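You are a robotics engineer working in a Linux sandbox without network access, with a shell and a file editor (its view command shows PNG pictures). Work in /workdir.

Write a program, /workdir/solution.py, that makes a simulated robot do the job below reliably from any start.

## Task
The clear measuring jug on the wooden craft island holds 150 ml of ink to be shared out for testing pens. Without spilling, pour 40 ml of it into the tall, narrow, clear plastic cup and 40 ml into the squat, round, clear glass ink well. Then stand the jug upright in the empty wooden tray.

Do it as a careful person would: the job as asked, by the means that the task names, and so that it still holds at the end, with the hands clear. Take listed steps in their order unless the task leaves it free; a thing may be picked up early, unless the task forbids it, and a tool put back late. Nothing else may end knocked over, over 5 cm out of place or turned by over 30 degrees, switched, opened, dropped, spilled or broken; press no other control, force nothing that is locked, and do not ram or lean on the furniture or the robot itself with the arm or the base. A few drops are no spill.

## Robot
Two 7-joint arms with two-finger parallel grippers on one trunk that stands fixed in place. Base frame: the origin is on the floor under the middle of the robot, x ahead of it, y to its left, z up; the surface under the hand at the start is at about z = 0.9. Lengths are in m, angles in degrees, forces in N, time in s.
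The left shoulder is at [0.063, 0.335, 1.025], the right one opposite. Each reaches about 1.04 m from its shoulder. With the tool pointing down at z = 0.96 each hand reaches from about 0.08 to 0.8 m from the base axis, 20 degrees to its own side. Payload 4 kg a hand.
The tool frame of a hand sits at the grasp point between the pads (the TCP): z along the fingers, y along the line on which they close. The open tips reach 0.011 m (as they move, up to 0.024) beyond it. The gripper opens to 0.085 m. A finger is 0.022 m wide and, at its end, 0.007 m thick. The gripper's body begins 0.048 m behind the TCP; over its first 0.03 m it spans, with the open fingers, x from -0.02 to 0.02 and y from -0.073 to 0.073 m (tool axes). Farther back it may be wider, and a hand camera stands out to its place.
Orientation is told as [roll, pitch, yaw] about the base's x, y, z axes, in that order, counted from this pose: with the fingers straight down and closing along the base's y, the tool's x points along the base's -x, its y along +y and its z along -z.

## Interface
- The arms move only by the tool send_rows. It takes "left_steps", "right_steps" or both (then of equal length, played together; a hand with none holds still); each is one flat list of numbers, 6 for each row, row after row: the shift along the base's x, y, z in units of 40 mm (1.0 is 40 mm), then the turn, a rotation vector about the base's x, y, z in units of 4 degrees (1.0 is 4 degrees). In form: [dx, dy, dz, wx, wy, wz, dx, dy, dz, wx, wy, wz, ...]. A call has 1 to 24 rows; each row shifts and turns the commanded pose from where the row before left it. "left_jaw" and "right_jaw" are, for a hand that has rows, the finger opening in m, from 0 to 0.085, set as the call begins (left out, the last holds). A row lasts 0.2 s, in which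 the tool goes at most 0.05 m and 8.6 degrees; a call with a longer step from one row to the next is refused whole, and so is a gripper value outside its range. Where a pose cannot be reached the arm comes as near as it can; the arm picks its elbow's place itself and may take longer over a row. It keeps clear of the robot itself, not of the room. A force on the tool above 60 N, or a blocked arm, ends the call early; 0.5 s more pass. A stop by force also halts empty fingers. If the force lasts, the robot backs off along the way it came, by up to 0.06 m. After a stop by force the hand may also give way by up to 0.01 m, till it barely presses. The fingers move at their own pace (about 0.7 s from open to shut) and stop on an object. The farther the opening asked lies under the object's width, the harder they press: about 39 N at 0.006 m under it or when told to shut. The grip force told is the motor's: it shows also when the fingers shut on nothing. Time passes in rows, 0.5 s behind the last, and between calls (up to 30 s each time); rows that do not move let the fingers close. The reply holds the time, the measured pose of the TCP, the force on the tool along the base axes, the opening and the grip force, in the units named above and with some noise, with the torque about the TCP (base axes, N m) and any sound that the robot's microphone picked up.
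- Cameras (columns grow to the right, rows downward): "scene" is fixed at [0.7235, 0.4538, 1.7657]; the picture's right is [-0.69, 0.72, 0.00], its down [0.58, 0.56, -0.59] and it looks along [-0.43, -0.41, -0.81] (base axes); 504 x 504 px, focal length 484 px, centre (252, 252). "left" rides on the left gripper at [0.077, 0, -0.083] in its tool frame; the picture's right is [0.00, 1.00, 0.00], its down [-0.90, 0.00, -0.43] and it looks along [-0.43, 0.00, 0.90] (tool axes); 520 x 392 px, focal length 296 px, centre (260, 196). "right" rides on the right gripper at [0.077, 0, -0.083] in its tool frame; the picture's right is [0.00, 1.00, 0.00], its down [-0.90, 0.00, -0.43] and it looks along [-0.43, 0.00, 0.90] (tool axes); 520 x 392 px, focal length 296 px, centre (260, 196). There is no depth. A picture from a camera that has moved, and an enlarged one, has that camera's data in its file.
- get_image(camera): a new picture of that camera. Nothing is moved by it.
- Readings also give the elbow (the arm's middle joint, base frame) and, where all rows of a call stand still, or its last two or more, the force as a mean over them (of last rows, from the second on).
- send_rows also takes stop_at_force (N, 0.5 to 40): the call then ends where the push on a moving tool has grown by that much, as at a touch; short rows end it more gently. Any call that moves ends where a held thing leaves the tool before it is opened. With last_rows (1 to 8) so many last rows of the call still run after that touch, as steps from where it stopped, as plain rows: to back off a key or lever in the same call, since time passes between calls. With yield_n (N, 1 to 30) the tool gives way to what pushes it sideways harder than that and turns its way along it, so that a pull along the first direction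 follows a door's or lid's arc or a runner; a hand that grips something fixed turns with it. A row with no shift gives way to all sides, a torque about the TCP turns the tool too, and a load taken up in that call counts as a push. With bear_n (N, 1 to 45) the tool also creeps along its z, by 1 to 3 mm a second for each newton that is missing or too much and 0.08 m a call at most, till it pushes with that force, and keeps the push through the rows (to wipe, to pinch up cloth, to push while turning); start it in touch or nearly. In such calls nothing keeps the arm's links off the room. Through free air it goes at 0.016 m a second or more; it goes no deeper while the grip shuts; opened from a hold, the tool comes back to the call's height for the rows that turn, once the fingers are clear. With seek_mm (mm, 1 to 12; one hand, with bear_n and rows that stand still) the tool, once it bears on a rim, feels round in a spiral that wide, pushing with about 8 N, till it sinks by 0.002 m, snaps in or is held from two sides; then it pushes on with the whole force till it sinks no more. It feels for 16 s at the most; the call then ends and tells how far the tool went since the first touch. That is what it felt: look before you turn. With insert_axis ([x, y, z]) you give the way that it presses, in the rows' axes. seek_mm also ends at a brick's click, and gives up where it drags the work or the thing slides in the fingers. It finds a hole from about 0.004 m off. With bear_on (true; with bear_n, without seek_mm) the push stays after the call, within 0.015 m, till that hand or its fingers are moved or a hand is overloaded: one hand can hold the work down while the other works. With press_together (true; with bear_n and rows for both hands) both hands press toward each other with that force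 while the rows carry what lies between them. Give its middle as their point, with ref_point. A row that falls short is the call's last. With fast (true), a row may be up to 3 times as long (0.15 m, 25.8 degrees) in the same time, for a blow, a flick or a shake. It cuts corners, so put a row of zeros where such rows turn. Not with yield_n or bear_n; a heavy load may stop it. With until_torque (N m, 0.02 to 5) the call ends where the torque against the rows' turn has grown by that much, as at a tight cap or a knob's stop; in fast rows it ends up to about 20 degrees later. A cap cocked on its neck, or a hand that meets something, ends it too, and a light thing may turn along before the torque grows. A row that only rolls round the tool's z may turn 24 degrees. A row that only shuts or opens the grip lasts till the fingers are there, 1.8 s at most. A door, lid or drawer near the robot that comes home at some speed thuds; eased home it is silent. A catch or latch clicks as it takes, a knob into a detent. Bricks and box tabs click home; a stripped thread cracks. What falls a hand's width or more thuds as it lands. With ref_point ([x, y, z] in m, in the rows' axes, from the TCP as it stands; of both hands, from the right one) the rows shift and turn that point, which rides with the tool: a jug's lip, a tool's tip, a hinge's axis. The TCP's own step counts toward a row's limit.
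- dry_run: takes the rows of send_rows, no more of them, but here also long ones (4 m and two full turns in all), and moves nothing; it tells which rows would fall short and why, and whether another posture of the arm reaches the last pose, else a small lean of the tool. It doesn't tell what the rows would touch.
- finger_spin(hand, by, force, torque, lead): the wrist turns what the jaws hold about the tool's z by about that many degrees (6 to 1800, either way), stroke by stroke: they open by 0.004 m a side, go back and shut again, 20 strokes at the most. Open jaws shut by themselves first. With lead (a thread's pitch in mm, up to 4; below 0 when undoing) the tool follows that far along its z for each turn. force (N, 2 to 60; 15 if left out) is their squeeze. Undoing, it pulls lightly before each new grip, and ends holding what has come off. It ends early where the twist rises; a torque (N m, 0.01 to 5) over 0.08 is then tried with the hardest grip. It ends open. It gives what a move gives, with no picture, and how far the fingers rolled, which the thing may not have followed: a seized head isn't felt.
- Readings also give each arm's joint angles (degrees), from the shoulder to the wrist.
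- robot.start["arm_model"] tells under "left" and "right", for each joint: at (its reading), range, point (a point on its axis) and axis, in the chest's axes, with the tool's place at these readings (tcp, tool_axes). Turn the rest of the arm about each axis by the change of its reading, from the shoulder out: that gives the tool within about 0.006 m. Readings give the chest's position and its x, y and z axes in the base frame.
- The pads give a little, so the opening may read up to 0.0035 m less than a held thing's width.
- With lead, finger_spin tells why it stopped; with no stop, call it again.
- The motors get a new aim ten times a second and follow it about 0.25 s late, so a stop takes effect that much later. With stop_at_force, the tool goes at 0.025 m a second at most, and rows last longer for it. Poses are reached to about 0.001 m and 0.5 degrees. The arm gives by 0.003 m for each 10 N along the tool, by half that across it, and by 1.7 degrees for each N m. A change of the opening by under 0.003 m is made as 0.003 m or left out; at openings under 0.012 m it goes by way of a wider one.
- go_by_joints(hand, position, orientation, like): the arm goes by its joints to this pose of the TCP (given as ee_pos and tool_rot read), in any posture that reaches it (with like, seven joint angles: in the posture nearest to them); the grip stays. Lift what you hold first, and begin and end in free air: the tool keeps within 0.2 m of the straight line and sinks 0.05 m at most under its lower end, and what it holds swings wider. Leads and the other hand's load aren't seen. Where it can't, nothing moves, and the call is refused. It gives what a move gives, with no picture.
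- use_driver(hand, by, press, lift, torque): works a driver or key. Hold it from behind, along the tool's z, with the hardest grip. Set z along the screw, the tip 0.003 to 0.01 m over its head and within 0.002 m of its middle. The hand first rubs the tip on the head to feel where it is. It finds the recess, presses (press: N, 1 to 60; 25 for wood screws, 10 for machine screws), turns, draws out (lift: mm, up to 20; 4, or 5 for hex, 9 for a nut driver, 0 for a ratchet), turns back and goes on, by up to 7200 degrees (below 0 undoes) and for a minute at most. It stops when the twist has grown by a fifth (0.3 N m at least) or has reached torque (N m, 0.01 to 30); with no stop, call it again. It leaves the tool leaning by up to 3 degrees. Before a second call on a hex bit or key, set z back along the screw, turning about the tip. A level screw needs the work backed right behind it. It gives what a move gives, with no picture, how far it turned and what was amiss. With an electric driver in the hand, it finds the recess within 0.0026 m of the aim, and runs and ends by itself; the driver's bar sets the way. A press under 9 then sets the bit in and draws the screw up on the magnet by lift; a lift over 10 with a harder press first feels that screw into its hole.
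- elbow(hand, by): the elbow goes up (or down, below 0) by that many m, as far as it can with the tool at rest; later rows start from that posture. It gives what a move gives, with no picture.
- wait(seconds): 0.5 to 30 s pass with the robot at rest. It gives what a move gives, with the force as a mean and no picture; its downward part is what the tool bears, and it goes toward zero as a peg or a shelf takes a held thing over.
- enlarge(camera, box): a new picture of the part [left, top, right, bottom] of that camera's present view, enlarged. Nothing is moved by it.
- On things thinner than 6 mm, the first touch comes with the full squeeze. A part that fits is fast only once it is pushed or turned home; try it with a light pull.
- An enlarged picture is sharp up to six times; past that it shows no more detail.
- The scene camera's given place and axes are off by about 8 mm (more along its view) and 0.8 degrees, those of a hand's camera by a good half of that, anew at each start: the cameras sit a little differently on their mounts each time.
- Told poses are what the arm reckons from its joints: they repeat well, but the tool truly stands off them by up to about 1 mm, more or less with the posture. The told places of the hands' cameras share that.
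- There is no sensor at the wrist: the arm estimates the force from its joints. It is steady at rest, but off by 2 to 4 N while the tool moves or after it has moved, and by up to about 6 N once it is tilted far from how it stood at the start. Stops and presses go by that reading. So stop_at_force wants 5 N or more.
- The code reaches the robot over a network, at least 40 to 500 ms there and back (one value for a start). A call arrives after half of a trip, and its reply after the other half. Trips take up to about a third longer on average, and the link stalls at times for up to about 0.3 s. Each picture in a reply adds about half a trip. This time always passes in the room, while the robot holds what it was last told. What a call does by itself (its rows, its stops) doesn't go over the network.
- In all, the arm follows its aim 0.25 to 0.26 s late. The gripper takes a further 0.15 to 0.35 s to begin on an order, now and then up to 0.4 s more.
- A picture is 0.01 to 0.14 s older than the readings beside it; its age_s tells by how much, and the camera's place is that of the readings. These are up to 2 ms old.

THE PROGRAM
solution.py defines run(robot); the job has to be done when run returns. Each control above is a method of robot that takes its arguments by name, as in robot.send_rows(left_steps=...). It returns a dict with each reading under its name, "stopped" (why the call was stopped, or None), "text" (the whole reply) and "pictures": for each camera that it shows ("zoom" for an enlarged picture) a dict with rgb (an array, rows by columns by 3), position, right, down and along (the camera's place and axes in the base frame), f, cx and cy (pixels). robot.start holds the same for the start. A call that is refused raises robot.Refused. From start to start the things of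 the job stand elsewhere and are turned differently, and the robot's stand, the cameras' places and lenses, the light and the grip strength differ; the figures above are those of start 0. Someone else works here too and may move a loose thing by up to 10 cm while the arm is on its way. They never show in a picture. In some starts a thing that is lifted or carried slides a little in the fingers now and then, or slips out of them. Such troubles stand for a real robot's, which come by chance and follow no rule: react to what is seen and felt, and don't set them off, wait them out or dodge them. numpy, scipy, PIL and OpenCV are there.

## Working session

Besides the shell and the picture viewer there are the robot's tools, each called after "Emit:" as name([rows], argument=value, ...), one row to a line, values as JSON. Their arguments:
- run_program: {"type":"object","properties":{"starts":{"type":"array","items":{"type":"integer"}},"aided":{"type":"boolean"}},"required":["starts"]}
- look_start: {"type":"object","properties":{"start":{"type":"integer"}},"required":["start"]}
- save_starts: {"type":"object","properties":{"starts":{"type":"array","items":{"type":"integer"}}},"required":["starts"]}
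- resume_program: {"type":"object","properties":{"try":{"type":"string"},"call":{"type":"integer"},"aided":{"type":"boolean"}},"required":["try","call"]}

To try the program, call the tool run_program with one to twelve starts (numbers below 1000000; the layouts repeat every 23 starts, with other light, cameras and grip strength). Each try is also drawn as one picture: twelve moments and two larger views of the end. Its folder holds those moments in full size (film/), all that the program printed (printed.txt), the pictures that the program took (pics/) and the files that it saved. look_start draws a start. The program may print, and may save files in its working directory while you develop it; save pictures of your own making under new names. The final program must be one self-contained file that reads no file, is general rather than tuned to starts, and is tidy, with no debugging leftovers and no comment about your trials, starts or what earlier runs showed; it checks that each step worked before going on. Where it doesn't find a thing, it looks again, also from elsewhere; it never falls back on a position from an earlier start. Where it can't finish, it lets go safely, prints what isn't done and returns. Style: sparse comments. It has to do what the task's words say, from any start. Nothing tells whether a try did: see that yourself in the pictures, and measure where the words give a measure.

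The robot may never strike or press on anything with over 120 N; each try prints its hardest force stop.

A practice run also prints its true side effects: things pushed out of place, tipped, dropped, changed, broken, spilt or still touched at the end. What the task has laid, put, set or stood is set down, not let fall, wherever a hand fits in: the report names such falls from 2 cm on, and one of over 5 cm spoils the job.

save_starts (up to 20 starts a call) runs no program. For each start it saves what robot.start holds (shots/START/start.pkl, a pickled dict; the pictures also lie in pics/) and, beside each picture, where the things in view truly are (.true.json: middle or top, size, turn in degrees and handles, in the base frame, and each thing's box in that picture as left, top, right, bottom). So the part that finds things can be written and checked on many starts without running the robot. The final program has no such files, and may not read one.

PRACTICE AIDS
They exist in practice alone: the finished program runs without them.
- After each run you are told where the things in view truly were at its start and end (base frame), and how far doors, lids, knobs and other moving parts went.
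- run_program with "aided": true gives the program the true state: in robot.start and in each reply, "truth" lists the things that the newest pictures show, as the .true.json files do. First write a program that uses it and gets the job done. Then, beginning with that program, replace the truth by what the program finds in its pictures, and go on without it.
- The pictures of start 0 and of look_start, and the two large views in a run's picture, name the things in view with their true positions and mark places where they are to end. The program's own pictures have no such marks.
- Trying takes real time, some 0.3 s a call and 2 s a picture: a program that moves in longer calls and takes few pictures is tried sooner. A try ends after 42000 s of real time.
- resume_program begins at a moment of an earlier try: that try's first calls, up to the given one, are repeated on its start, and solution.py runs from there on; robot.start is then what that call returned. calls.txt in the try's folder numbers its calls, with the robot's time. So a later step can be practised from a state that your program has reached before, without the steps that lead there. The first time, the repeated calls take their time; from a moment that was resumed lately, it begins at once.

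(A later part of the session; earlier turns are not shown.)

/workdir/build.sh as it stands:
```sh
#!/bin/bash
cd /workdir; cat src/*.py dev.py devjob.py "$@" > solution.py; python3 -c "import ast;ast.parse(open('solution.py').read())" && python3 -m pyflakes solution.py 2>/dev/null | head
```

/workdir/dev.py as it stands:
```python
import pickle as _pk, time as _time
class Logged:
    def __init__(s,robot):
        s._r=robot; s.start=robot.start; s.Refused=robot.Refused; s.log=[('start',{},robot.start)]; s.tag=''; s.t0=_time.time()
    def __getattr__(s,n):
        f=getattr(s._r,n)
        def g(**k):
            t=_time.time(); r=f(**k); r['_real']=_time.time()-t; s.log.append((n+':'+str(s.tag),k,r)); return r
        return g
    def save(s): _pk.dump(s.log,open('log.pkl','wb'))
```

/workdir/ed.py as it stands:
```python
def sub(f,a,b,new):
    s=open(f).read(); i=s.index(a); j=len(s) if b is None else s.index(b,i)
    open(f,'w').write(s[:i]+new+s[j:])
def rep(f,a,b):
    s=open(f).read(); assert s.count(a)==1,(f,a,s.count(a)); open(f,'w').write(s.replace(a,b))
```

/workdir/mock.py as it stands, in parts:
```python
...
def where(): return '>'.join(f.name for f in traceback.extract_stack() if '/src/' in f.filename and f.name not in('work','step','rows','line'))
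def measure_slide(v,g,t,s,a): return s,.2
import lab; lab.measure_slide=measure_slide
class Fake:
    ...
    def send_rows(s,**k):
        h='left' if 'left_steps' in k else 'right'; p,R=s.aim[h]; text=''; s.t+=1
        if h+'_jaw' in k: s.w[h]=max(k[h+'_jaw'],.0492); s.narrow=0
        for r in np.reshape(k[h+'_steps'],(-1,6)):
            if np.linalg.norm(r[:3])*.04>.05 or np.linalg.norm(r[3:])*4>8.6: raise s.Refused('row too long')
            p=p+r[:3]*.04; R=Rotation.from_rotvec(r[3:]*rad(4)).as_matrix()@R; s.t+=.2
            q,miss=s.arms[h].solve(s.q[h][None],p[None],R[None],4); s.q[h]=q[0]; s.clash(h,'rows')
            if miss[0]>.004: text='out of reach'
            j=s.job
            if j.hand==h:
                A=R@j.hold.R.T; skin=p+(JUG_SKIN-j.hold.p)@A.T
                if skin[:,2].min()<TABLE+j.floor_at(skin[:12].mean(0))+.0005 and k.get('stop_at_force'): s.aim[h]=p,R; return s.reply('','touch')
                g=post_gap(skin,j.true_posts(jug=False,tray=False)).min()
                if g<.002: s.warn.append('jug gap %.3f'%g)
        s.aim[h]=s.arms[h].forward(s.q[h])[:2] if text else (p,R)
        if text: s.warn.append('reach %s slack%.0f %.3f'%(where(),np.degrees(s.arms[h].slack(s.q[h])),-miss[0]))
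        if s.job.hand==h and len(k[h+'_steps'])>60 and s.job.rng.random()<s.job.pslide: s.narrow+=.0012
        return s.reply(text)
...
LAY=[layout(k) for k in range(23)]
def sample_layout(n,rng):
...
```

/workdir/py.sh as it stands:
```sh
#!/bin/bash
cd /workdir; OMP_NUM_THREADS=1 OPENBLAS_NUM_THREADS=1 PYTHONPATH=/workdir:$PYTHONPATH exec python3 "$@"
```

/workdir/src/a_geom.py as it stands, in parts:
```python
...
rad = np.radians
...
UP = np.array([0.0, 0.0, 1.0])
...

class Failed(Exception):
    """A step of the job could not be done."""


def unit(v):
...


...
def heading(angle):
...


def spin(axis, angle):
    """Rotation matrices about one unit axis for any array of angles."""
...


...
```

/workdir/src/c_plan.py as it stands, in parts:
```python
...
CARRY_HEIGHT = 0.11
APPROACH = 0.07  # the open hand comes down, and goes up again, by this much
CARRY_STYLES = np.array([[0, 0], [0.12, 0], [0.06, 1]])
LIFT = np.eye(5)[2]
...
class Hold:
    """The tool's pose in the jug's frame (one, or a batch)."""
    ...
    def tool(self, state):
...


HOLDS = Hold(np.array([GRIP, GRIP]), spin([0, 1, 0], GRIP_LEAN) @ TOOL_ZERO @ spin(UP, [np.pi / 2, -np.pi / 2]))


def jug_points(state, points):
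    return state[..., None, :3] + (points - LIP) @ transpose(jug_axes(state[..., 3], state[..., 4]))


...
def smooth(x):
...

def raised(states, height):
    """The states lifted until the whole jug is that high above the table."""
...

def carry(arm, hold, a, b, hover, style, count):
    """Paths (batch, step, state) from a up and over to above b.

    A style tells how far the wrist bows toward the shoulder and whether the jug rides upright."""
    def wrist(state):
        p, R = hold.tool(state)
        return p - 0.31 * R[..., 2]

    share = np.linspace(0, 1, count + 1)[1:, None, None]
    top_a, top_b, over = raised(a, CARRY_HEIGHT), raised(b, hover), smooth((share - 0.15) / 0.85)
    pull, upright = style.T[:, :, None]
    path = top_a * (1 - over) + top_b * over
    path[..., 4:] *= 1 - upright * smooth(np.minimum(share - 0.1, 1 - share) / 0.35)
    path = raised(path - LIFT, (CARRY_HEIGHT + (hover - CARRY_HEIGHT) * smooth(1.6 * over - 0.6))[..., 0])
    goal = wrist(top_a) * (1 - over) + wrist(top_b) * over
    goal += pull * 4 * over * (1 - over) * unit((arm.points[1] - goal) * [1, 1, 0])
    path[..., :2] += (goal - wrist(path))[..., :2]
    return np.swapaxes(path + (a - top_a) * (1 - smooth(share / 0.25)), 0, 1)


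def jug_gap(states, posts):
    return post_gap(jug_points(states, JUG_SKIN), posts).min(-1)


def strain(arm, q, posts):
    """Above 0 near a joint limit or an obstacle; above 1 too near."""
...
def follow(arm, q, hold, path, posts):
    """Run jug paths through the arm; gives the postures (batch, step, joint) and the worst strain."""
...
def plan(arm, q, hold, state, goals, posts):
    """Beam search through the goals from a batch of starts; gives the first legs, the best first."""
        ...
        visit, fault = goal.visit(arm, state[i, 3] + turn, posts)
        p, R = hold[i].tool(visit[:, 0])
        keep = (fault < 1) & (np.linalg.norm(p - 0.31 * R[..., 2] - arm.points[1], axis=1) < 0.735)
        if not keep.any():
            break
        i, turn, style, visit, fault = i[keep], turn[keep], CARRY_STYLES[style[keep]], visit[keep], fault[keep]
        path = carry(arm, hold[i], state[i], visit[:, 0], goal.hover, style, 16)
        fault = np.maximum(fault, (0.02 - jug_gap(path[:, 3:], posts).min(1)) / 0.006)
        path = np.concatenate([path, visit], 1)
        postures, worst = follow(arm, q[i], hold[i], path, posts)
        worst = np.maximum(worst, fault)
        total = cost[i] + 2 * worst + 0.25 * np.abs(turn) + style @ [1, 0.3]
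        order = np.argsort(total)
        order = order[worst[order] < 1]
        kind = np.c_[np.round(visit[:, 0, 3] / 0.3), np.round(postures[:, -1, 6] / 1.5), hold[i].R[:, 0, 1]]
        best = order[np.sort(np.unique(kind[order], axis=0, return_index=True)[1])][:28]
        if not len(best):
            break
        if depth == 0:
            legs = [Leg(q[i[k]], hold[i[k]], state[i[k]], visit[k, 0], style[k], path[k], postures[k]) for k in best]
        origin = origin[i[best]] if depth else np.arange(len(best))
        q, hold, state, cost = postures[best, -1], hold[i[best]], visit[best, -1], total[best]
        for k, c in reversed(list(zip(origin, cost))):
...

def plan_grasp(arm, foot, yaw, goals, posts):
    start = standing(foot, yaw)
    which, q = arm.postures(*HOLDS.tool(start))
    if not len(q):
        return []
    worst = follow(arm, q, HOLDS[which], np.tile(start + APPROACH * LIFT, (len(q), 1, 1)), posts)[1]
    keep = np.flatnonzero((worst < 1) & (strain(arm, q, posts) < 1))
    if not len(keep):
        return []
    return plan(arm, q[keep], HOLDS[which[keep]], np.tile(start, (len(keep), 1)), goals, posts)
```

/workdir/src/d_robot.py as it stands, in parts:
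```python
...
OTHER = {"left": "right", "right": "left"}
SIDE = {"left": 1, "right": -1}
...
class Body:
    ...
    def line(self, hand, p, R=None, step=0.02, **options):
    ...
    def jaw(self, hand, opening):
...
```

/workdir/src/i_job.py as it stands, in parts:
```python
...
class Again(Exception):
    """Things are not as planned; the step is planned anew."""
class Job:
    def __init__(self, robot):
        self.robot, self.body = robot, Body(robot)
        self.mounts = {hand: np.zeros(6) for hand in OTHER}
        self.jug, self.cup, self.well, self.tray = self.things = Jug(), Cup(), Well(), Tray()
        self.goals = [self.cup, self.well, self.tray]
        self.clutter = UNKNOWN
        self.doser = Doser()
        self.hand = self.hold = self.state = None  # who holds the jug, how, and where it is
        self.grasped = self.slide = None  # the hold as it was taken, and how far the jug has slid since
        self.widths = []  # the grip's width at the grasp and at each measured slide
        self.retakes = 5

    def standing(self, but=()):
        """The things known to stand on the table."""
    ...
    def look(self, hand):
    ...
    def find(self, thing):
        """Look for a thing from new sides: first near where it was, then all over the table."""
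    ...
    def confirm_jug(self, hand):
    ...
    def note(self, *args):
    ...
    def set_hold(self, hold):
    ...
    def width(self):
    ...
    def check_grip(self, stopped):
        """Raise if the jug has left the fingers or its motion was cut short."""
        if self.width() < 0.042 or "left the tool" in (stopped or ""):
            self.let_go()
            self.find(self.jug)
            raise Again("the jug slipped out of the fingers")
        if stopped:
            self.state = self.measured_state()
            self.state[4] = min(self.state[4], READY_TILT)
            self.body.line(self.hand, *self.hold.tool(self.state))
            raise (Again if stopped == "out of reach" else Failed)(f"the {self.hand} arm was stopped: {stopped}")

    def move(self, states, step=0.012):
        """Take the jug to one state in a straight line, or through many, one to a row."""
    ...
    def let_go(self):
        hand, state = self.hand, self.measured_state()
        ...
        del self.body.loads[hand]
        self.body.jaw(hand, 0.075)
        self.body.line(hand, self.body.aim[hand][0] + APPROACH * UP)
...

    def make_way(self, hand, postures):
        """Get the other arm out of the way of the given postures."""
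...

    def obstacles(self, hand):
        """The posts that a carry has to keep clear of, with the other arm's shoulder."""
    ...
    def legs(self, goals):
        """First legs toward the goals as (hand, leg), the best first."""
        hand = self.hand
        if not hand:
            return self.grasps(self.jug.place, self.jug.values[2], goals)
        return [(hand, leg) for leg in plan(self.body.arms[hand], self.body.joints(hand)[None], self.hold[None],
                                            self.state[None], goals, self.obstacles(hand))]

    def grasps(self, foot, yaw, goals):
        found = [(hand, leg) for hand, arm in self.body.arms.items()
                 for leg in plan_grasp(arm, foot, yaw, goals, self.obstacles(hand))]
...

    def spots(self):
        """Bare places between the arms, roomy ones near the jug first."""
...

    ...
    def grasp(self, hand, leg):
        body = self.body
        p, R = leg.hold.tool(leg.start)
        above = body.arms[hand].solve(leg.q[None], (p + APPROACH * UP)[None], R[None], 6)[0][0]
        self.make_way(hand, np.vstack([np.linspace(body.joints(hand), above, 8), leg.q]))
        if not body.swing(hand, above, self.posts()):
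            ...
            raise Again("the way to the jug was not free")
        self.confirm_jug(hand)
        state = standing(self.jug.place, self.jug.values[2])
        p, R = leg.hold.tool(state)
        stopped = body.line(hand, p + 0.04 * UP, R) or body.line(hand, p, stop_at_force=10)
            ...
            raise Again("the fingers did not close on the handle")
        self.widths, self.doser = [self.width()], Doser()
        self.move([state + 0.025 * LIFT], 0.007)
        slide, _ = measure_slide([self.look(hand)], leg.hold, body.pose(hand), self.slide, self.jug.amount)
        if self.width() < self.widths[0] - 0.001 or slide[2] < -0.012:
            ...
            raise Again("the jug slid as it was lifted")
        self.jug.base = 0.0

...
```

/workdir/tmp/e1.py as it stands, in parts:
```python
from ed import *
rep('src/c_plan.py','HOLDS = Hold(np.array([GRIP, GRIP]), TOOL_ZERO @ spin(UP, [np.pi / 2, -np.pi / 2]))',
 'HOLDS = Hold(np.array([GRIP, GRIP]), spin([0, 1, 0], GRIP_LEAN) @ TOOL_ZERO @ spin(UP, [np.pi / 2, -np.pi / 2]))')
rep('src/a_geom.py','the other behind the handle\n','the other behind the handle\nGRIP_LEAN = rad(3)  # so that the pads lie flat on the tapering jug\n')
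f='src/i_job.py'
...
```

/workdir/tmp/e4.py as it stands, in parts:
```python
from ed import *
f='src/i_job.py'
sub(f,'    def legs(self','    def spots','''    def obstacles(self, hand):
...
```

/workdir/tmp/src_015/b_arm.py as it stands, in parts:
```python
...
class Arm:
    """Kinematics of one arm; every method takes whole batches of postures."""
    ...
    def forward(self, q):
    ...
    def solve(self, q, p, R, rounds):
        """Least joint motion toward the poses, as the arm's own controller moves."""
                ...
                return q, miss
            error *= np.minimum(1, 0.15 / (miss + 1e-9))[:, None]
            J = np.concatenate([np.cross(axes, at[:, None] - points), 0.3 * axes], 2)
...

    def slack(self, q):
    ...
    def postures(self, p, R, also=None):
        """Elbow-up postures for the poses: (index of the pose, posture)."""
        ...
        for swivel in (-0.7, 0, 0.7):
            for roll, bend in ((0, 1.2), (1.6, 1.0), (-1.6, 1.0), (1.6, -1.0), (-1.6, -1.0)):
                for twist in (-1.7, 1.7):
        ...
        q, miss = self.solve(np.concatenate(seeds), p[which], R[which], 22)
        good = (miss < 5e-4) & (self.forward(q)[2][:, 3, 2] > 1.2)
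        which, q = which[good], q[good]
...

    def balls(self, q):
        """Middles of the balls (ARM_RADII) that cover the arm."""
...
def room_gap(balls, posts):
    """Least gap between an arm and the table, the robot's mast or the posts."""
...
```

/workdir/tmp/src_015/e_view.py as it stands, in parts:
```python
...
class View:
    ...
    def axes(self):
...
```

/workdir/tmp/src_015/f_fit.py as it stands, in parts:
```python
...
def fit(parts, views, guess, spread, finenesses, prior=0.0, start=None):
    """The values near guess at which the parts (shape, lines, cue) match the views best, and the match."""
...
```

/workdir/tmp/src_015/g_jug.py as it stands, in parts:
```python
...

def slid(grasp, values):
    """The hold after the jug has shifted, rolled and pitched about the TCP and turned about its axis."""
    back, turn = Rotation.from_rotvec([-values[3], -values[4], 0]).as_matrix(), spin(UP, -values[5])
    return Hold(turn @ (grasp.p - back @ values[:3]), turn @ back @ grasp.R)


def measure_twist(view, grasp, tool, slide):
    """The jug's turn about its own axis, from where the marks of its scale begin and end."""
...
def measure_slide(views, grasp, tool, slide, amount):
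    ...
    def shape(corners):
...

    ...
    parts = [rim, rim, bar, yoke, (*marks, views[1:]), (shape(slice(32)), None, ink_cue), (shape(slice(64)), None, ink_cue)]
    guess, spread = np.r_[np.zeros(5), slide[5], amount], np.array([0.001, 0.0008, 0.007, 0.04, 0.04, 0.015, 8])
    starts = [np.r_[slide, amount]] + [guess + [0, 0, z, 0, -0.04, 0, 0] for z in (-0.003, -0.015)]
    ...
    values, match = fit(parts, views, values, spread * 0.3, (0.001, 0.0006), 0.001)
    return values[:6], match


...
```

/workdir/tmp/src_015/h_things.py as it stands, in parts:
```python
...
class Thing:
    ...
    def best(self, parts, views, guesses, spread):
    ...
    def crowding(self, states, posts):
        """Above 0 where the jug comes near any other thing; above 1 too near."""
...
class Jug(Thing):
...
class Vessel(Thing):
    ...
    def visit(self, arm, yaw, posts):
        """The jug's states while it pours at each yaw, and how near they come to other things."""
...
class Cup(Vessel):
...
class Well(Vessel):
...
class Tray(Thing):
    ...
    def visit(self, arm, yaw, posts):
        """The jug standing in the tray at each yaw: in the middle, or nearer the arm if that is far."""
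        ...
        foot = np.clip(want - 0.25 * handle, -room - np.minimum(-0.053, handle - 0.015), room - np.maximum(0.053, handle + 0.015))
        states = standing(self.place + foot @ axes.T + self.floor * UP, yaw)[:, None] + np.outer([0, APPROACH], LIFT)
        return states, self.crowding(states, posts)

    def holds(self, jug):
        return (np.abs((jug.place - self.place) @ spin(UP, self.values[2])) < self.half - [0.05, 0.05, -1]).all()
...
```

```bash
cd /workdir && cp -r src tmp/src_016 && cat > tmp/t1.py <<'E'
from mock import *
def holds(incl=0,z=.107):
    Rs=[]
    for s in(1,-1):
        zt=np.array([0,s*np.cos(incl),-np.sin(incl)]); xt=np.array([0,s*np.sin(incl),np.cos(incl)]); Rs.append(spin([0,1,0],rad(1.9))@np.c_[xt,np.cross(zt,xt),zt])
    return Hold(np.array([[.0955,0,z]]*2),np.array(Rs))
def post(self,p,R):
    side = self.axes[0, 2]; wrist = p - 0.31 * R[:, :, 2] - self.points[1]; seeds = []
    for swivel in (-0.7, 0, 0.7):
        for roll, bend in ((0, 1.2),(0,-1.2), (1.6, 1.0), (-1.6, 1.0), (1.6, -1.0), (-1.6, -1.0)):
            for twist in (-1.7, 1.7):
                seed = np.tile([0, 0.5, swivel, 1.3, roll, bend, twist], (len(p), 1)); seed[:, 0] = side * np.arctan2(wrist[:, 1], wrist[:, 0]) + 0.7 * swivel; seeds.append(seed)
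    which = np.tile(np.arange(len(p)), len(seeds)); q, miss = self.solve(np.concatenate(seeds), p[which], R[which], 30)
    good = (miss < 5e-4) & (self.forward(q)[2][:, 3, 2] > 1.1); return which[good],q[good]
def ev(n):
    rng=np.random.default_rng(n); T,st,true,tall=sample_layout(n,rng); th=Jug(),Cup(),Well(),Tray()
    for t in th: t.values=true[t.name]
    posts=tall+[p for t in th[1:] for p in t.posts()]; out=[]
    for incl in (0,10,20):
        H=holds(rad(incl)); best=[]
        for h in OTHER:
            arm=Arm(st,h); p,R=H.tool(standing(th[0].place,th[0].values[2])); w,q=post(arm,p,R)
            if not len(q): best.append((9,9,9)); continue
            q2,m=arm.solve(q,(p-.05*R[:,:,2])[w],R[w],5); q3,m3=arm.solve(q2,(p-.05*R[:,:,2]+.08*UP)[w],R[w],5)
            s=np.maximum.reduce([strain(arm,x,posts) for x in(q,q2,q3)]+[m/.002-.3,m3/.002-.3]); k=s.argmin(); best.append((s[k],np.degrees(arm.slack(q[k])),room_gap(arm.balls(q[k]),posts)))
        out.append(best)
    return out
if __name__=='__main__':
    a=Arm(LAY[0][1],'left'); print(np.degrees(a.low),np.degrees(a.high),a.points)
    with mp.Pool(2) as p: R=np.array(p.map(ev,list(range(23))+list(range(46,146))))
    for n in range(23): print(n,' | '.join('L%.1f R%.1f'%tuple(R[n,i,:,0].clip(-1,9)) for i in range(3)), R[n,0,R[n,0,:,0].argmin(),1:].round(3))
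    print((R[23:,:,:,0].min(2)<1).mean(0))
E
./py.sh tmp/t1.py
```

```text
[-175. -126. -175.   12. -175. -117. -175.] [175. 126. 175. 145. 175. 117. 175.] [[0.06  0.33  0.896]
 [0.063 0.335 1.025]
 [0.074 0.336 1.235]
 [0.078 0.326 1.445]
 [0.248 0.221 1.506]
 [0.336 0.17  1.537]
 [0.335 0.17  1.37 ]]
0 L9.0 R-0.3 | L9.0 R-0.3 | L9.0 R-0.3 [29.172  0.049]
1 L2.4 R2.4 | L1.1 R1.1 | L0.4 R-0.1 [10.079 -0.026]
2 L9.0 R-0.3 | L9.0 R-0.3 | L9.0 R-0.3 [28.029  0.049]
3 L9.0 R1.5 | L9.0 R0.7 | L9.0 R-0.1 [7.157 0.017]
4 L1.1 R1.3 | L1.1 R1.1 | L1.1 R1.1 [18.535  0.007]
5 L-0.3 R9.0 | L-0.3 R9.0 | L-0.3 R9.0 [26.806  0.049]
6 L-0.3 R2.4 | L-0.3 R1.5 | L-0.3 R0.6 [37.21   0.049]
7 L9.0 R-0.3 | L9.0 R-0.3 | L1.4 R-0.3 [30.855  0.049]
8 L9.0 R9.0 | L9.0 R0.6 | L9.0 R9.0 [9. 9.]
9 L-0.3 R1.6 | L-0.3 R0.1 | L-0.3 R-0.3 [30.623  0.049]
10 L2.0 R2.0 | L1.8 R1.8 | L1.2 R1.2 [6.486 0.032]
11 L9.0 R0.8 | L9.0 R-0.3 | L9.0 R-0.3 [11.627  0.015]
12 L1.4 R-0.3 | L1.4 R-0.3 | L1.2 R-0.3 [34.006  0.049]
13 L-0.3 R-0.2 | L-0.3 R-0.3 | L-0.3 R-0.3 [26.721  0.049]
14 L-0.3 R0.8 | L-0.2 R-0.3 | L-0.2 R-0.3 [18.991  0.049]
15 L-0.3 R2.1 | L-0.3 R1.3 | L-0.3 R0.5 [35.636  0.049]
16 L9.0 R0.2 | L9.0 R-0.3 | L9.0 R-0.3 [23.433  0.043]
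17 L0.7 R0.7 | L-0.2 R0.3 | L-0.3 R-0.2 [17.627  0.018]
18 L0.3 R-0.0 | L0.1 R-0.2 | L-0.2 R-0.3 [25.292  0.049]
19 L0.1 R2.4 | L0.2 R1.3 | L0.1 R0.4 [25.441  0.049]
20 L9.0 R0.2 | L9.0 R0.3 | L9.0 R0.2 [19.835  0.049]
21 L-0.3 R9.0 | L-0.3 R9.0 | L-0.3 R1.2 [24.731  0.049]
22 L9.0 R1.6 | L9.0 R0.7 | L9.0 R0.1 [9.262 0.006]
[0.66 0.81 0.9 ]
```

```bash
cd /workdir && cat > tmp/e5.py <<'E'
from ed import *
f='src/a_geom.py'
sub(f,'GRIP = ','\n\nclass Failed','BAR, BAR_SLANT = np.array([0.0954, 0.0, 0.106]), rad(1.9)  # where the handle is taken, just under its bend\n')
f='src/b_arm.py'
rep(f,'((0, 1.2), (1.6, 1.0)','((0, 1.2), (0, -1.2), (1.6, 1.0)')
rep(f,'[:, 3, 2] > 1.2)','[:, 3, 2] > 1.15)')
f='src/c_plan.py'
sub(f,'APPROACH =','LIFT =','''BACK_OFF, RISE = 0.065, 0.08  # the hand leaves the handle backward and then upward, and comes to it the same way
LEANS = rad([0, 12, 24])
CARRY_STYLES = np.array([[0, 0], [0.31, 0], [0.31, 0.12], [0.31, -0.15]])
''')
sub(f,'\nHOLDS = Hold','def jug_points','''    def ways_out(self, state):
        """The states that stand for the empty hand, backed off and then risen."""
        back = state.copy()
        back[..., :3] -= BACK_OFF * self.tool(state)[1][..., 2]
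        return np.stack([back, back + RISE * LIFT], -2)


def handle_holds(lean):
    """From either side, one finger through the handle, so that the jug hangs on it; lean points the fingers down."""
    level = np.array([[0, 1, 0], [0, 0, 1], [1, 0, 0]]) @ spin([0, 1, 0], -lean)
    R = spin([0, 1, 0], BAR_SLANT) @ spin(UP, [0, np.pi]) @ level
    return Hold(BAR - 0.005 * R[..., 2], R)


''')
sub(f,'def carry(','def jug_gap','''def carry(arm, hold, a, b, hover, style, count):
    """Paths (batch, step, state) from a up and over to above b.

    A style tells how far behind the TCP the point lies that goes straight, and how far it bows toward the shoulder."""
    behind, bow = style.T[:, :, None]

    def pivot(state):
        p, R = hold.tool(state)
        return p - behind * R[..., 2]

    share = np.linspace(0, 1, count + 1)[1:, None, None]
    top_a, top_b, over = raised(a, CARRY_HEIGHT), raised(b, hover), smooth((share - 0.15) / 0.85)
    path = raised(top_a * (1 - over) + top_b * over - LIFT, (CARRY_HEIGHT + (hover - CARRY_HEIGHT) * smooth(1.6 * over - 0.6))[..., 0])
    goal = pivot(top_a) * (1 - over) + pivot(top_b) * over
    goal += bow * 4 * over * (1 - over) * unit((arm.points[1] - goal) * [1, 1, 0])
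    path[..., :2] += (goal - pivot(path))[..., :2]
    return np.swapaxes(path + (a - top_a) * (1 - smooth(share / 0.25)), 0, 1)


''')
rep(f,'''        path = np.concatenate([path, visit], 1)
''','''        path = np.concatenate([path, visit] + [hold[i].ways_out(visit[:, 0])] * (visit.shape[1] == 1), 1)
''')
rep(f,'style @ [1, 0.3]','np.abs(style) @ [0.1, 1]')
rep(f,'hold[i].R[:, 0, 1]]','np.round(postures[:, -1, 4] / 2), np.sign(hold[i].R[:, 1, 2])]')
sub(f,'def plan_grasp',None,'''def plan_grasp(arm, foot, yaw, lean, goals, posts):
    start, holds = standing(foot, yaw), handle_holds(lean)
    which, q = arm.postures(*holds.tool(start))
    if not len(q):
        return []
    holds, starts = holds[which], np.tile(start, (len(q), 1))
    worst = follow(arm, q, holds, holds.ways_out(starts), posts)[1]
    keep = np.flatnonzero((worst < 1) & (strain(arm, q, posts) < 1))
    return plan(arm, q[keep], holds[keep], starts[keep], goals, posts) if len(keep) else []
''')
f='src/h_things.py'
rep(f,'yaw)[:, None] + np.outer([0, APPROACH], LIFT)\n        return states, self.crowding(states, posts)\n\n    def holds','yaw)[:, None]\n        return states, self.crowding(states, posts)\n\n    def holds')
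rep(f,'[:, None] + np.outer([0, APPROACH], LIFT)','[:, None]')
E
./py.sh tmp/e5.py && cat > tmp/t2.py <<'E'
from mock import *
def ev(n):
    rng=np.random.default_rng(n); T,st,true,tall=sample_layout(n,rng); th=Jug(),Cup(),Well(),Tray()
    for t in th: t.values=true[t.name]
    posts=tall+[p for t in th[1:] for p in t.posts()]; out=[]; t=time.process_time()
    for lean in LEANS:
        s=''
        for h in OTHER:
            arm=Arm(st,h); L=plan_grasp(arm,th[0].place,th[0].values[2],lean,th[1:],posts+[(.063,-SIDE[h]*.335,.06,1.35)])
            if L: s+='%s%d(%.1f,%+d)'%(h[0],L[0].reach,L[0].cost,np.degrees(np.arctan2(*L[0].hold.tool(L[0].end)[1][1::-1,2])))
        out.append('%-30s'%s)
    return '%d %s %.0fs'%(n,'|'.join(out),time.process_time()-t)
if __name__=='__main__':
    print(handle_holds(.2).R)
    with mp.Pool(2) as p: print('\n'.join(p.map(ev,range(23))))
E
./py.sh tmp/t2.py
```

```text
[[[ 0.032  0.999 -0.007]
  [ 0.199  0.     0.98 ]
  [ 0.98  -0.033 -0.199]]

 [[ 0.032 -0.999 -0.007]
  [-0.199  0.    -0.98 ]
  [ 0.98   0.033 -0.199]]]
0 r2(2.4,+15)                   |r3(3.1,+34)                   |r3(2.6,+64)                    6s
1                               |r3(6.8,+66)                   |l3(1.4,-103)r3(3.4,+66)        6s
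2                               |r3(1.0,+107)                  |r3(1.5,+107)                   5s
3                               |r3(2.6,+131)                  |r3(1.1,+101)                   7s
4                               |                              |                               0s
5 l3(1.8,-76)                   |l3(1.6,-67)                   |l3(2.3,-67)                    6s
6 l1(0.6,-73)                   |l3(5.7,-64)                   |l3(3.2,+45)r1(0.8,+28)         6s
7 r3(2.3,+10)                   |r3(1.4,+99)                   |r3(0.8,+89)                    5s
8                               |                              |                               0s
9 l3(2.4,-100)                  |l3(1.6,-99)r3(1.4,+67)        |l3(1.2,-99)r3(0.8,+67)         14s
10                               |                              |                               0s
11 r3(6.7,+140)                  |r3(2.9,+128)                  |r3(2.6,+128)                   6s
12 r3(2.5,+104)                  |r3(0.5,+52)                   |r3(0.4,+62)                    8s
13 l3(1.3,-57)r3(4.7,+63)        |l3(0.1,-58)r3(4.6,+94)        |l3(0.8,-78)r3(2.8,+54)         12s
14 l3(2.3,-101)r2(3.9,+59)       |l3(2.0,-99)r3(4.3,+77)        |l3(1.6,-109)r3(1.9,+107)       13s
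15 l3(3.8,-109)                  |l3(0.3,-70)                   |l3(1.0,-80)r3(3.5,+72)         11s
16                               |                              |                               0s
17 l3(4.2,-70)r3(5.6,+19)        |l3(2.0,-81)r3(3.4,+98)        |l3(2.2,-71)r3(1.8,+108)        16s
18 l3(2.3,-101)r3(3.0,+49)       |l3(2.1,-99)r3(2.1,+57)        |l3(1.7,-99)r3(0.9,+77)         12s
19                               |l3(0.6,-87)                   |l3(3.1,-147)r3(1.2,+95)        6s
20                               |                              |                               0s
21 l3(2.4,-107)                  |l3(1.9,-115)                  |l3(1.7,-95)                    5s
22                               |                              |r3(2.2,+84)                    2s
```

```bash
cd /workdir && cat > tmp/e6.py <<'E'
from ed import *
f='src/g_jug.py'
sub(f,'def slid(','def measure_slide','''def slid(grasp, values):
    """The hold after the jug has shifted and turned about the TCP."""
    back = Rotation.from_rotvec(-values[3:6]).as_matrix()
    return Hold(grasp.p - back @ values[:3], back @ grasp.R)


''')
sub(f,'    guess, spread = np.r_[np.zeros(5)','    return values[:6], match','''    guess, spread = np.r_[slide, amount], np.array([0.001, 0.004, 0.004, 0.04, 0.04, 0.03, 8])
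    values = fit(parts, views, guess, spread, (0.004, 0.002, 0.001), 0.002)[0]
    values, match = fit(parts, views, values, spread * 0.3, (0.001, 0.0006), 0.001)
''')
f='src/i_job.py'
rep(f,'self.retakes = 5','self.retakes = 0')
rep(f,'if self.width() < 0.042 or','if self.width() < 0.004 or')
sub(f,'        self.body.jaw(hand, 0.075)','    def make_way','''        self.body.jaw(hand, 0.028)
        p, R = self.body.aim[hand]
        self.body.line(hand, p - BACK_OFF * R[:, 2], step=0.012)
        self.body.jaw(hand, 0.085)

    def rise(self, hand):
        self.body.line(hand, self.body.aim[hand][0] + RISE * UP)

''')
sub(f,'        found = [(hand, leg) for hand, arm','    def spots','''        for lean in LEANS:
            found = [(hand, leg) for hand, arm in self.body.arms.items()
                     for leg in plan_grasp(arm, foot, yaw, lean, goals, self.obstacles(hand))]
            if found:
                break
        return sorted(found, key=lambda item: (-item[1].reach, item[1].cost))

''')
sub(f,'        p, R = leg.hold.tool(leg.start)\n        above','        self.make_way(hand','''        p, R = leg.hold.tool(leg.hold.ways_out(leg.start))
        above = body.arms[hand].solve(leg.q[None], p[1:], R[1:], 8)[0][0]
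''')
sub(f,'        self.confirm_jug(hand)\n        state =','        self.widths, self','''        body.line(hand, p[0], R[0], stop_at_force=12)
        self.confirm_jug(hand)
        state = standing(self.jug.place, self.jug.values[2])
        p, R = leg.hold.tool(state)
        aside = 0.003 * heading(state[3])
        body.line(hand, p + aside - BACK_OFF * R[:, 2], R, **{hand + "_jaw": 0.03})
        self.look(hand)
        stopped = body.line(hand, p + aside, stop_at_force=8) or body.line(hand, p)
        self.look(hand); self.note("in", stopped)
        self.hand, self.state, self.grasped, self.slide = hand, state, leg.hold, np.zeros(6)
        self.set_hold(leg.hold)
        if stopped or not 0.005 < body.jaw(hand, 0) < 0.016:
            self.let_go()
            self.rise(hand)
            self.find(self.jug)
            raise Again("the fingers did not close on the handle")
        self.look(hand); self.note("shut", self.width())
''')
sub(f,'        slide, _ = measure_slide','        self.jug.base = 0.0','''        self.look(hand); self.note("lifted", self.width())
''')
rep(f,'''            self.let_go()
            self.find(self.jug)
            raise Again("the jug slipped''','''            hand = self.hand
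            self.let_go()
            self.rise(hand)
            self.find(self.jug)
            raise Again("the jug slipped''')
rep(f,'''            self.confirm_jug(hand)
        if goal is self.tray''','''            self.confirm_jug(hand)
        self.rise(hand)
        if goal is self.tray''')
rep(f,'self.move([state + 0.025 * LIFT], 0.007)','self.move([state + 0.025 * LIFT], 0.007)')
rep('mock.py','max(k[h+\'_jaw\'],.0492)','max(k[h+\'_jaw\'],.009)')
E
./py.sh tmp/e6.py && sed -i 's/s.narrow+=.0012/pass/' mock.py && timeout 550 ./py.sh mock.py "[0,1,2,3,5,6,7,9,11,12,13,14,15,17,18,19,21,22]"
```

```text
0 ok cupR2 cup2 well2 tray1 mv: t128 cpu8  
1 ok cupR3 cup3 well2 tray1 mv: t144 cpu7  
2 ok cupR3 cup3 well2 tray1 mv: t142 cpu10  
3 ok cupR3 cup3 well2 tray1 mv: t128 cpu11  
5 ok cupL3 cup3 well2 tray1 mv: t133 cpu7  
6 ok cupL1 cup1 spot1 wellL2 well2 spot1 wellL2 well2 tray1 mv: t214 cpu30  ['the ink well cannot be watched ther']
7 ok cupR3 cup3 well2 tray1 noside mv: t137 cpu7  
9 ok cupL3 cup3 well2 tray1 mv: t132 cpu7  
11 ok cupR3 cup3 well2 tray1 noside mv: t138 cpu8  
12 ok cupR3 cup3 well2 tray1 mv: t138 cpu9  
13 ok cupL3 cup3 well2 tray1 mv: t135 cpu9  
14 ok cupL3 cup3 well2 tray1 mv: t133 cpu9  
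15 ok cupL3 cup3 well2 tray1 mv: t138 cpu8  
17 ok cupL3 cup3 well2 tray1 mv: t140 cpu10  
18 ok cupL3 cup3 well2 tray1 mv: t133 cpu8  
19 ok cupL3 cup3 well2 tray1 mv: t135 cpu8  
21 ok cupL3 cup3 well2 tray1 mv: t136 cpu8  
22 ok cupR3 cup3 well2 tray1 mv: t136 cpu9  
failed 0 of 18
```

```bash
cd /workdir && ./build.sh
```

```text
(no output)
```

Emit:
run_program(starts=[289,290,293,294,297,298,300,304], aided=true)

```text
start 289: the program ran to its end; ended at 202 s after 106 calls; force stops 0; side effects: none; picture: runs/017_start289/film.png
truly, at the start (base frame, m): measuring jug middle [0.537, 0.186, 0.972], turned 13.0 degrees; pen cup middle [0.447, 0.054, 0.942], turned -29.0 degrees; ink well middle [0.576, -0.136, 0.923], turned 67.0 degrees; finished work tray middle [0.521, -0.318, 0.917], turned -180.0 degrees; paste pump middle [0.499, -0.496, 1.044], slid to -0.0 (shut 0.0, open 0.013); ink swab middle [0.65, 0.084, 0.904], turned 90.0 degrees; paste dispenser middle [0.48, -0.496, 0.956], turned 90.0 degrees
truly, at the end (base frame, m): measuring jug middle [0.476, -0.312, 0.98], turned 46.0 degrees; pen cup middle [0.447, 0.054, 0.942], turned -29.0 degrees; ink well middle [0.576, -0.136, 0.923], turned 67.0 degrees; finished work tray middle [0.521, -0.318, 0.917], turned -180.0 degrees; paste pump middle [0.499, -0.496, 1.044], slid to -0.0 (shut 0.0, open 0.013); paste dispenser middle [0.48, -0.496, 0.956], turned 90.0 degrees; wrapping cloth middle [0.51, 0.52, 0.9], its own corners [[0.349, 0.341, 0.9], [0.689, 0.359, 0.9], [0.671, 0.699, 0.9], [0.331, 0.681, 0.9]], 100% lying open; paste pot middle [0.58, -0.496, 0.923], turned 0.0 degrees
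truly, parts that move: paste pump slides from 0 (shut) to 13 (open) mm: -0 at the start, -0 to -0 on the way, -0 at the end
left [] 47.6 39.9
201.7

start 290: the program ran to its end; ended at 243 s after 120 calls; force stops 0; side effects: none; picture: runs/017_start290/film.png
truly, at the start (base frame, m): measuring jug middle [0.404, 0.3, 0.972], turned -171.0 degrees; pen cup middle [0.493, 0.167, 0.942], turned 47.0 degrees; ink well middle [0.556, 0.042, 0.923], turned -133.0 degrees; finished work tray middle [0.39, -0.149, 0.917], turned -5.0 degrees; paste dispenser middle [0.376, -0.35, 0.956], turned 90.0 degrees; paste pot middle [0.476, -0.35, 0.923], turned 0.0 degrees; swatch card middle [0.65, 0.04, 0.901], turned 0.0 degrees; ink swab middle [0.6, 0.184, 0.904], turned 90.0 degrees
truly, at the end (base frame, m): measuring jug middle [0.398, -0.151, 0.98], turned 163.0 degrees; pen cup middle [0.493, 0.167, 0.942], turned 47.0 degrees; ink well middle [0.556, 0.042, 0.923], turned -133.0 degrees; finished work tray middle [0.39, -0.149, 0.917], turned -5.0 degrees; paste pump middle [0.395, -0.35, 1.044], slid to -0.0 (shut 0.0, open 0.013); paste dispenser middle [0.376, -0.35, 0.956], turned 90.0 degrees; paste pot middle [0.476, -0.35, 0.923], turned 0.0 degrees; wrapping cloth middle [0.46, 0.62, 0.9], its own corners [[0.299, 0.441, 0.9], [0.639, 0.459, 0.9], [0.621, 0.799, 0.9], [0.281, 0.781, 0.9]], 100% lying open
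truly, parts that move: paste pump slides from 0 (shut) to 13 (open) mm: -0 at the start, -0 to -0 on the way, -0 at the end
left [] 37.8 41.3
242.8

start 293: the program ran to its end; ended at 283 s after 121 calls; force stops 0; side effects: none; picture: runs/017_start293/film.png
truly, at the start (base frame, m): measuring jug middle [0.508, 0.142, 0.972], turned 140.0 degrees; pen cup middle [0.48, -0.001, 0.942], turned -95.0 degrees; ink well middle [0.33, 0.121, 0.923], turned 67.0 degrees; finished work tray middle [0.42, -0.22, 0.917], turned 0.0 degrees; paste pump middle [0.439, -0.4, 1.044], slid to -0.0 (shut 0.0, open 0.013); paste dispenser middle [0.42, -0.4, 0.956], turned 90.0 degrees; paste pot middle [0.52, -0.4, 0.923], turned 0.0 degrees; ink swab middle [0.65, 0.134, 0.904], turned 90.0 degrees
truly, at the end (base frame, m): measuring jug middle [0.377, -0.205, 0.98], turned -31.0 degrees; pen cup middle [0.48, -0.001, 0.942], turned -95.0 degrees; ink well middle [0.33, 0.121, 0.923], turned 67.0 degrees; finished work tray middle [0.42, -0.22, 0.917], turned 0.0 degrees; paste pump middle [0.439, -0.4, 1.044], slid to -0.0 (shut 0.0, open 0.013); paste dispenser middle [0.42, -0.4, 0.956], turned 90.0 degrees; paste pot middle [0.52, -0.4, 0.923], turned 0.0 degrees; wrapping cloth middle [0.51, 0.57, 0.9], its own corners [[0.349, 0.391, 0.9], [0.689, 0.409, 0.9], [0.671, 0.749, 0.9], [0.331, 0.731, 0.9]], 100% lying open
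truly, parts that move: paste pump slides from 0 (shut) to 13 (open) mm: -0 at the start, -0 to -0 on the way, -0 at the end
left [] 41.5 39.6
283.3

start 294: the program ran to its end; ended at 230 s after 113 calls; force stops 0; side effects: none; picture: runs/017_start294/film.png
truly, at the start (base frame, m): measuring jug middle [0.446, 0.232, 0.972], turned 149.0 degrees; pen cup middle [0.625, 0.18, 0.942], turned 97.0 degrees; ink well middle [0.377, -0.001, 0.923], turned -121.0 degrees; finished work tray middle [0.554, -0.121, 0.917], turned 100.0 degrees; paste pump middle [0.549, -0.361, 1.044], slid to -0.0 (shut 0.0, open 0.013); paste dispenser middle [0.53, -0.361, 0.956], turned 90.0 degrees
truly, at the end (base frame, m): measuring jug middle [0.558, -0.062, 0.98], turned 178.0 degrees; pen cup middle [0.625, 0.18, 0.942], turned 97.0 degrees; ink well middle [0.377, -0.001, 0.923], turned -121.0 degrees; finished work tray middle [0.554, -0.121, 0.917], turned 99.0 degrees; paste pump middle [0.549, -0.361, 1.044], slid to -0.0 (shut 0.0, open 0.013); paste dispenser middle [0.53, -0.361, 0.956], turned 90.0 degrees; wrapping cloth middle [0.56, 0.57, 0.9], its own corners [[0.399, 0.391, 0.9], [0.739, 0.409, 0.9], [0.721, 0.749, 0.9], [0.381, 0.731, 0.9]], 100% lying open
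truly, parts that move: paste pump slides from 0 (shut) to 13 (open) mm: -0 at the start, -0 to -0 on the way, -0 at the end
left [] 41.4 38.9
229.7

start 297: the program ran to its end; ended at 241 s after 120 calls; force stops 0; side effects: none; picture: runs/017_start297/film.png
truly, at the start (base frame, m): measuring jug middle [0.401, 0.13, 0.972], turned 163.0 degrees; pen cup middle [0.569, 0.058, 0.942], turned -158.0 degrees; ink well middle [0.569, -0.067, 0.923], turned 53.0 degrees; finished work tray middle [0.417, -0.285, 0.917], turned -175.0 degrees; paste pump middle [0.45, -0.45, 1.044], slid to -0.0 (shut 0.0, open 0.013); paste dispenser middle [0.431, -0.45, 0.956], turned 90.0 degrees; ink swab middle [0.65, 0.084, 0.904], turned 90.0 degrees; paste pot middle [0.531, -0.45, 0.923], turned 0.0 degrees
truly, at the end (base frame, m): measuring jug middle [0.391, -0.26, 0.98], turned 162.0 degrees; pen cup middle [0.569, 0.058, 0.942], turned -159.0 degrees; ink well middle [0.569, -0.067, 0.923], turned 53.0 degrees; finished work tray middle [0.417, -0.285, 0.917], turned -175.0 degrees; paste pump middle [0.45, -0.45, 1.044], slid to -0.0 (shut 0.0, open 0.013); paste dispenser middle [0.431, -0.45, 0.956], turned 90.0 degrees; paste pot middle [0.531, -0.45, 0.923], turned 0.0 degrees; wrapping cloth middle [0.51, 0.52, 0.9], its own corners [[0.349, 0.341, 0.9], [0.689, 0.359, 0.9], [0.671, 0.699, 0.9], [0.331, 0.681, 0.9]], 100% lying open
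truly, parts that move: paste pump slides from 0 (shut) to 13 (open) mm: -0 at the start, -0 to -0 on the way, -0 at the end
left [] 40.6 38.5
240.9

start 298: the program ran to its end; ended at 289 s after 140 calls; force stops 0; side effects: none; picture: runs/017_start298/film.png
truly, at the start (base frame, m): measuring jug middle [0.472, 0.193, 0.972], turned -107.0 degrees; pen cup middle [0.292, 0.084, 0.942], turned -178.0 degrees; ink well middle [0.455, 0.017, 0.923], turned 165.0 degrees; finished work tray middle [0.418, -0.231, 0.917], turned -111.0 degrees; paste pump middle [0.449, -0.446, 1.044], slid to -0.0 (shut 0.0, open 0.013); paste dispenser middle [0.43, -0.446, 0.956], turned 90.0 degrees; ink swab middle [0.6, 0.134, 0.904], turned 90.0 degrees; swatch card middle [0.65, -0.01, 0.901], turned 0.0 degrees
truly, at the end (base frame, m): measuring jug middle [0.426, -0.183, 0.98], turned -5.0 degrees; pen cup middle [0.292, 0.084, 0.942], turned -177.0 degrees; ink well middle [0.455, 0.017, 0.923], turned 165.0 degrees; finished work tray middle [0.418, -0.231, 0.917], turned -111.0 degrees; paste pump middle [0.449, -0.446, 1.044], slid to -0.0 (shut 0.0, open 0.013); paste dispenser middle [0.43, -0.446, 0.956], turned 90.0 degrees; paste pot middle [0.53, -0.446, 0.923], turned 0.0 degrees; wrapping cloth middle [0.46, 0.57, 0.9], its own corners [[0.299, 0.391, 0.9], [0.639, 0.409, 0.9], [0.621, 0.749, 0.9], [0.281, 0.731, 0.9]], 100% lying open
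truly, parts that move: paste pump slides from 0 (shut) to 13 (open) mm: -0 at the start, -0 to -0 on the way, -0 at the end
left [] 42.2 40.1
289.2

start 300: the program ran to its end; ended at 302 s after 128 calls; force stops 0; side effects: spilled 7 ml or g; something was spilt; picture: runs/017_start300/film.png
truly, at the start (base frame, m): measuring jug middle [0.593, 0.257, 0.972], turned -85.0 degrees; pen cup middle [0.387, 0.183, 0.942], turned -120.0 degrees; ink well middle [0.573, -0.069, 0.923], turned -24.0 degrees; finished work tray middle [0.484, -0.22, 0.917], turned 0.0 degrees; paste pump middle [0.503, -0.4, 1.044], slid to -0.0 (shut 0.0, open 0.013); paste dispenser middle [0.484, -0.4, 0.956], turned 90.0 degrees
truly, at the end (base frame, m): measuring jug middle [0.466, -0.199, 0.98], turned -165.0 degrees; pen cup middle [0.387, 0.183, 0.942], turned -120.0 degrees; ink well middle [0.573, -0.069, 0.923], turned -24.0 degrees; finished work tray middle [0.484, -0.22, 0.917], turned 0.0 degrees; paste pump middle [0.503, -0.4, 1.044], slid to -0.0 (shut 0.0, open 0.013); paste dispenser middle [0.484, -0.4, 0.956], turned 90.0 degrees; paste pot middle [0.584, -0.4, 0.923], turned 0.0 degrees; wrapping cloth middle [0.56, 0.57, 0.9], its own corners [[0.399, 0.391, 0.9], [0.739, 0.409, 0.9], [0.721, 0.749, 0.9], [0.381, 0.731, 0.9]], 100% lying open
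truly, parts that move: paste pump slides from 0 (shut) to 13 (open) mm: -0 at the start, -0 to -0 on the way, -0 at the end
left [] 47.7 37.7
301.7

start 304: the program ran to its end; ended at 260 s after 129 calls; force stops 0; side effects: done tray was pushed out of place; picture: runs/017_start304/film.png
truly, at the start (base frame, m): measuring jug middle [0.571, 0.282, 0.972], turned 24.0 degrees; pen cup middle [0.453, 0.078, 0.942], turned 53.0 degrees; ink well middle [0.45, -0.01, 0.923], turned 59.0 degrees; finished work tray middle [0.544, -0.215, 0.917], turned -175.0 degrees; wrapping cloth middle [0.56, 0.57, 0.9], its own corners [[0.399, 0.391, 0.9], [0.739, 0.409, 0.9], [0.721, 0.749, 0.9], [0.381, 0.731, 0.9]], 100% lying open; paste pump middle [0.549, -0.437, 1.044], slid to -0.0 (shut 0.0, open 0.013); paste dispenser middle [0.53, -0.437, 0.956], turned 90.0 degrees
truly, at the end (base frame, m): measuring jug middle [0.561, -0.157, 0.98], turned 23.0 degrees; pen cup middle [0.453, 0.078, 0.942], turned 53.0 degrees; ink well middle [0.45, -0.01, 0.923], turned 59.0 degrees; finished work tray middle [0.614, -0.179, 0.917], turned 169.0 degrees; paste pump middle [0.549, -0.437, 1.044], slid to -0.0 (shut 0.0, open 0.013); paste dispenser middle [0.53, -0.437, 0.956], turned 90.0 degrees; wrapping cloth middle [0.56, 0.57, 0.9], its own corners [[0.399, 0.391, 0.9], [0.739, 0.409, 0.9], [0.721, 0.749, 0.9], [0.381, 0.731, 0.9]], 100% lying open; paste pot middle [0.63, -0.437, 0.923], turned 0.0 degrees
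truly, parts that move: paste pump slides from 0 (shut) to 13 (open) mm: -0 at the start, -0 to -0 on the way, -0 at the end
left [] 40.3 38.5
260.4
```

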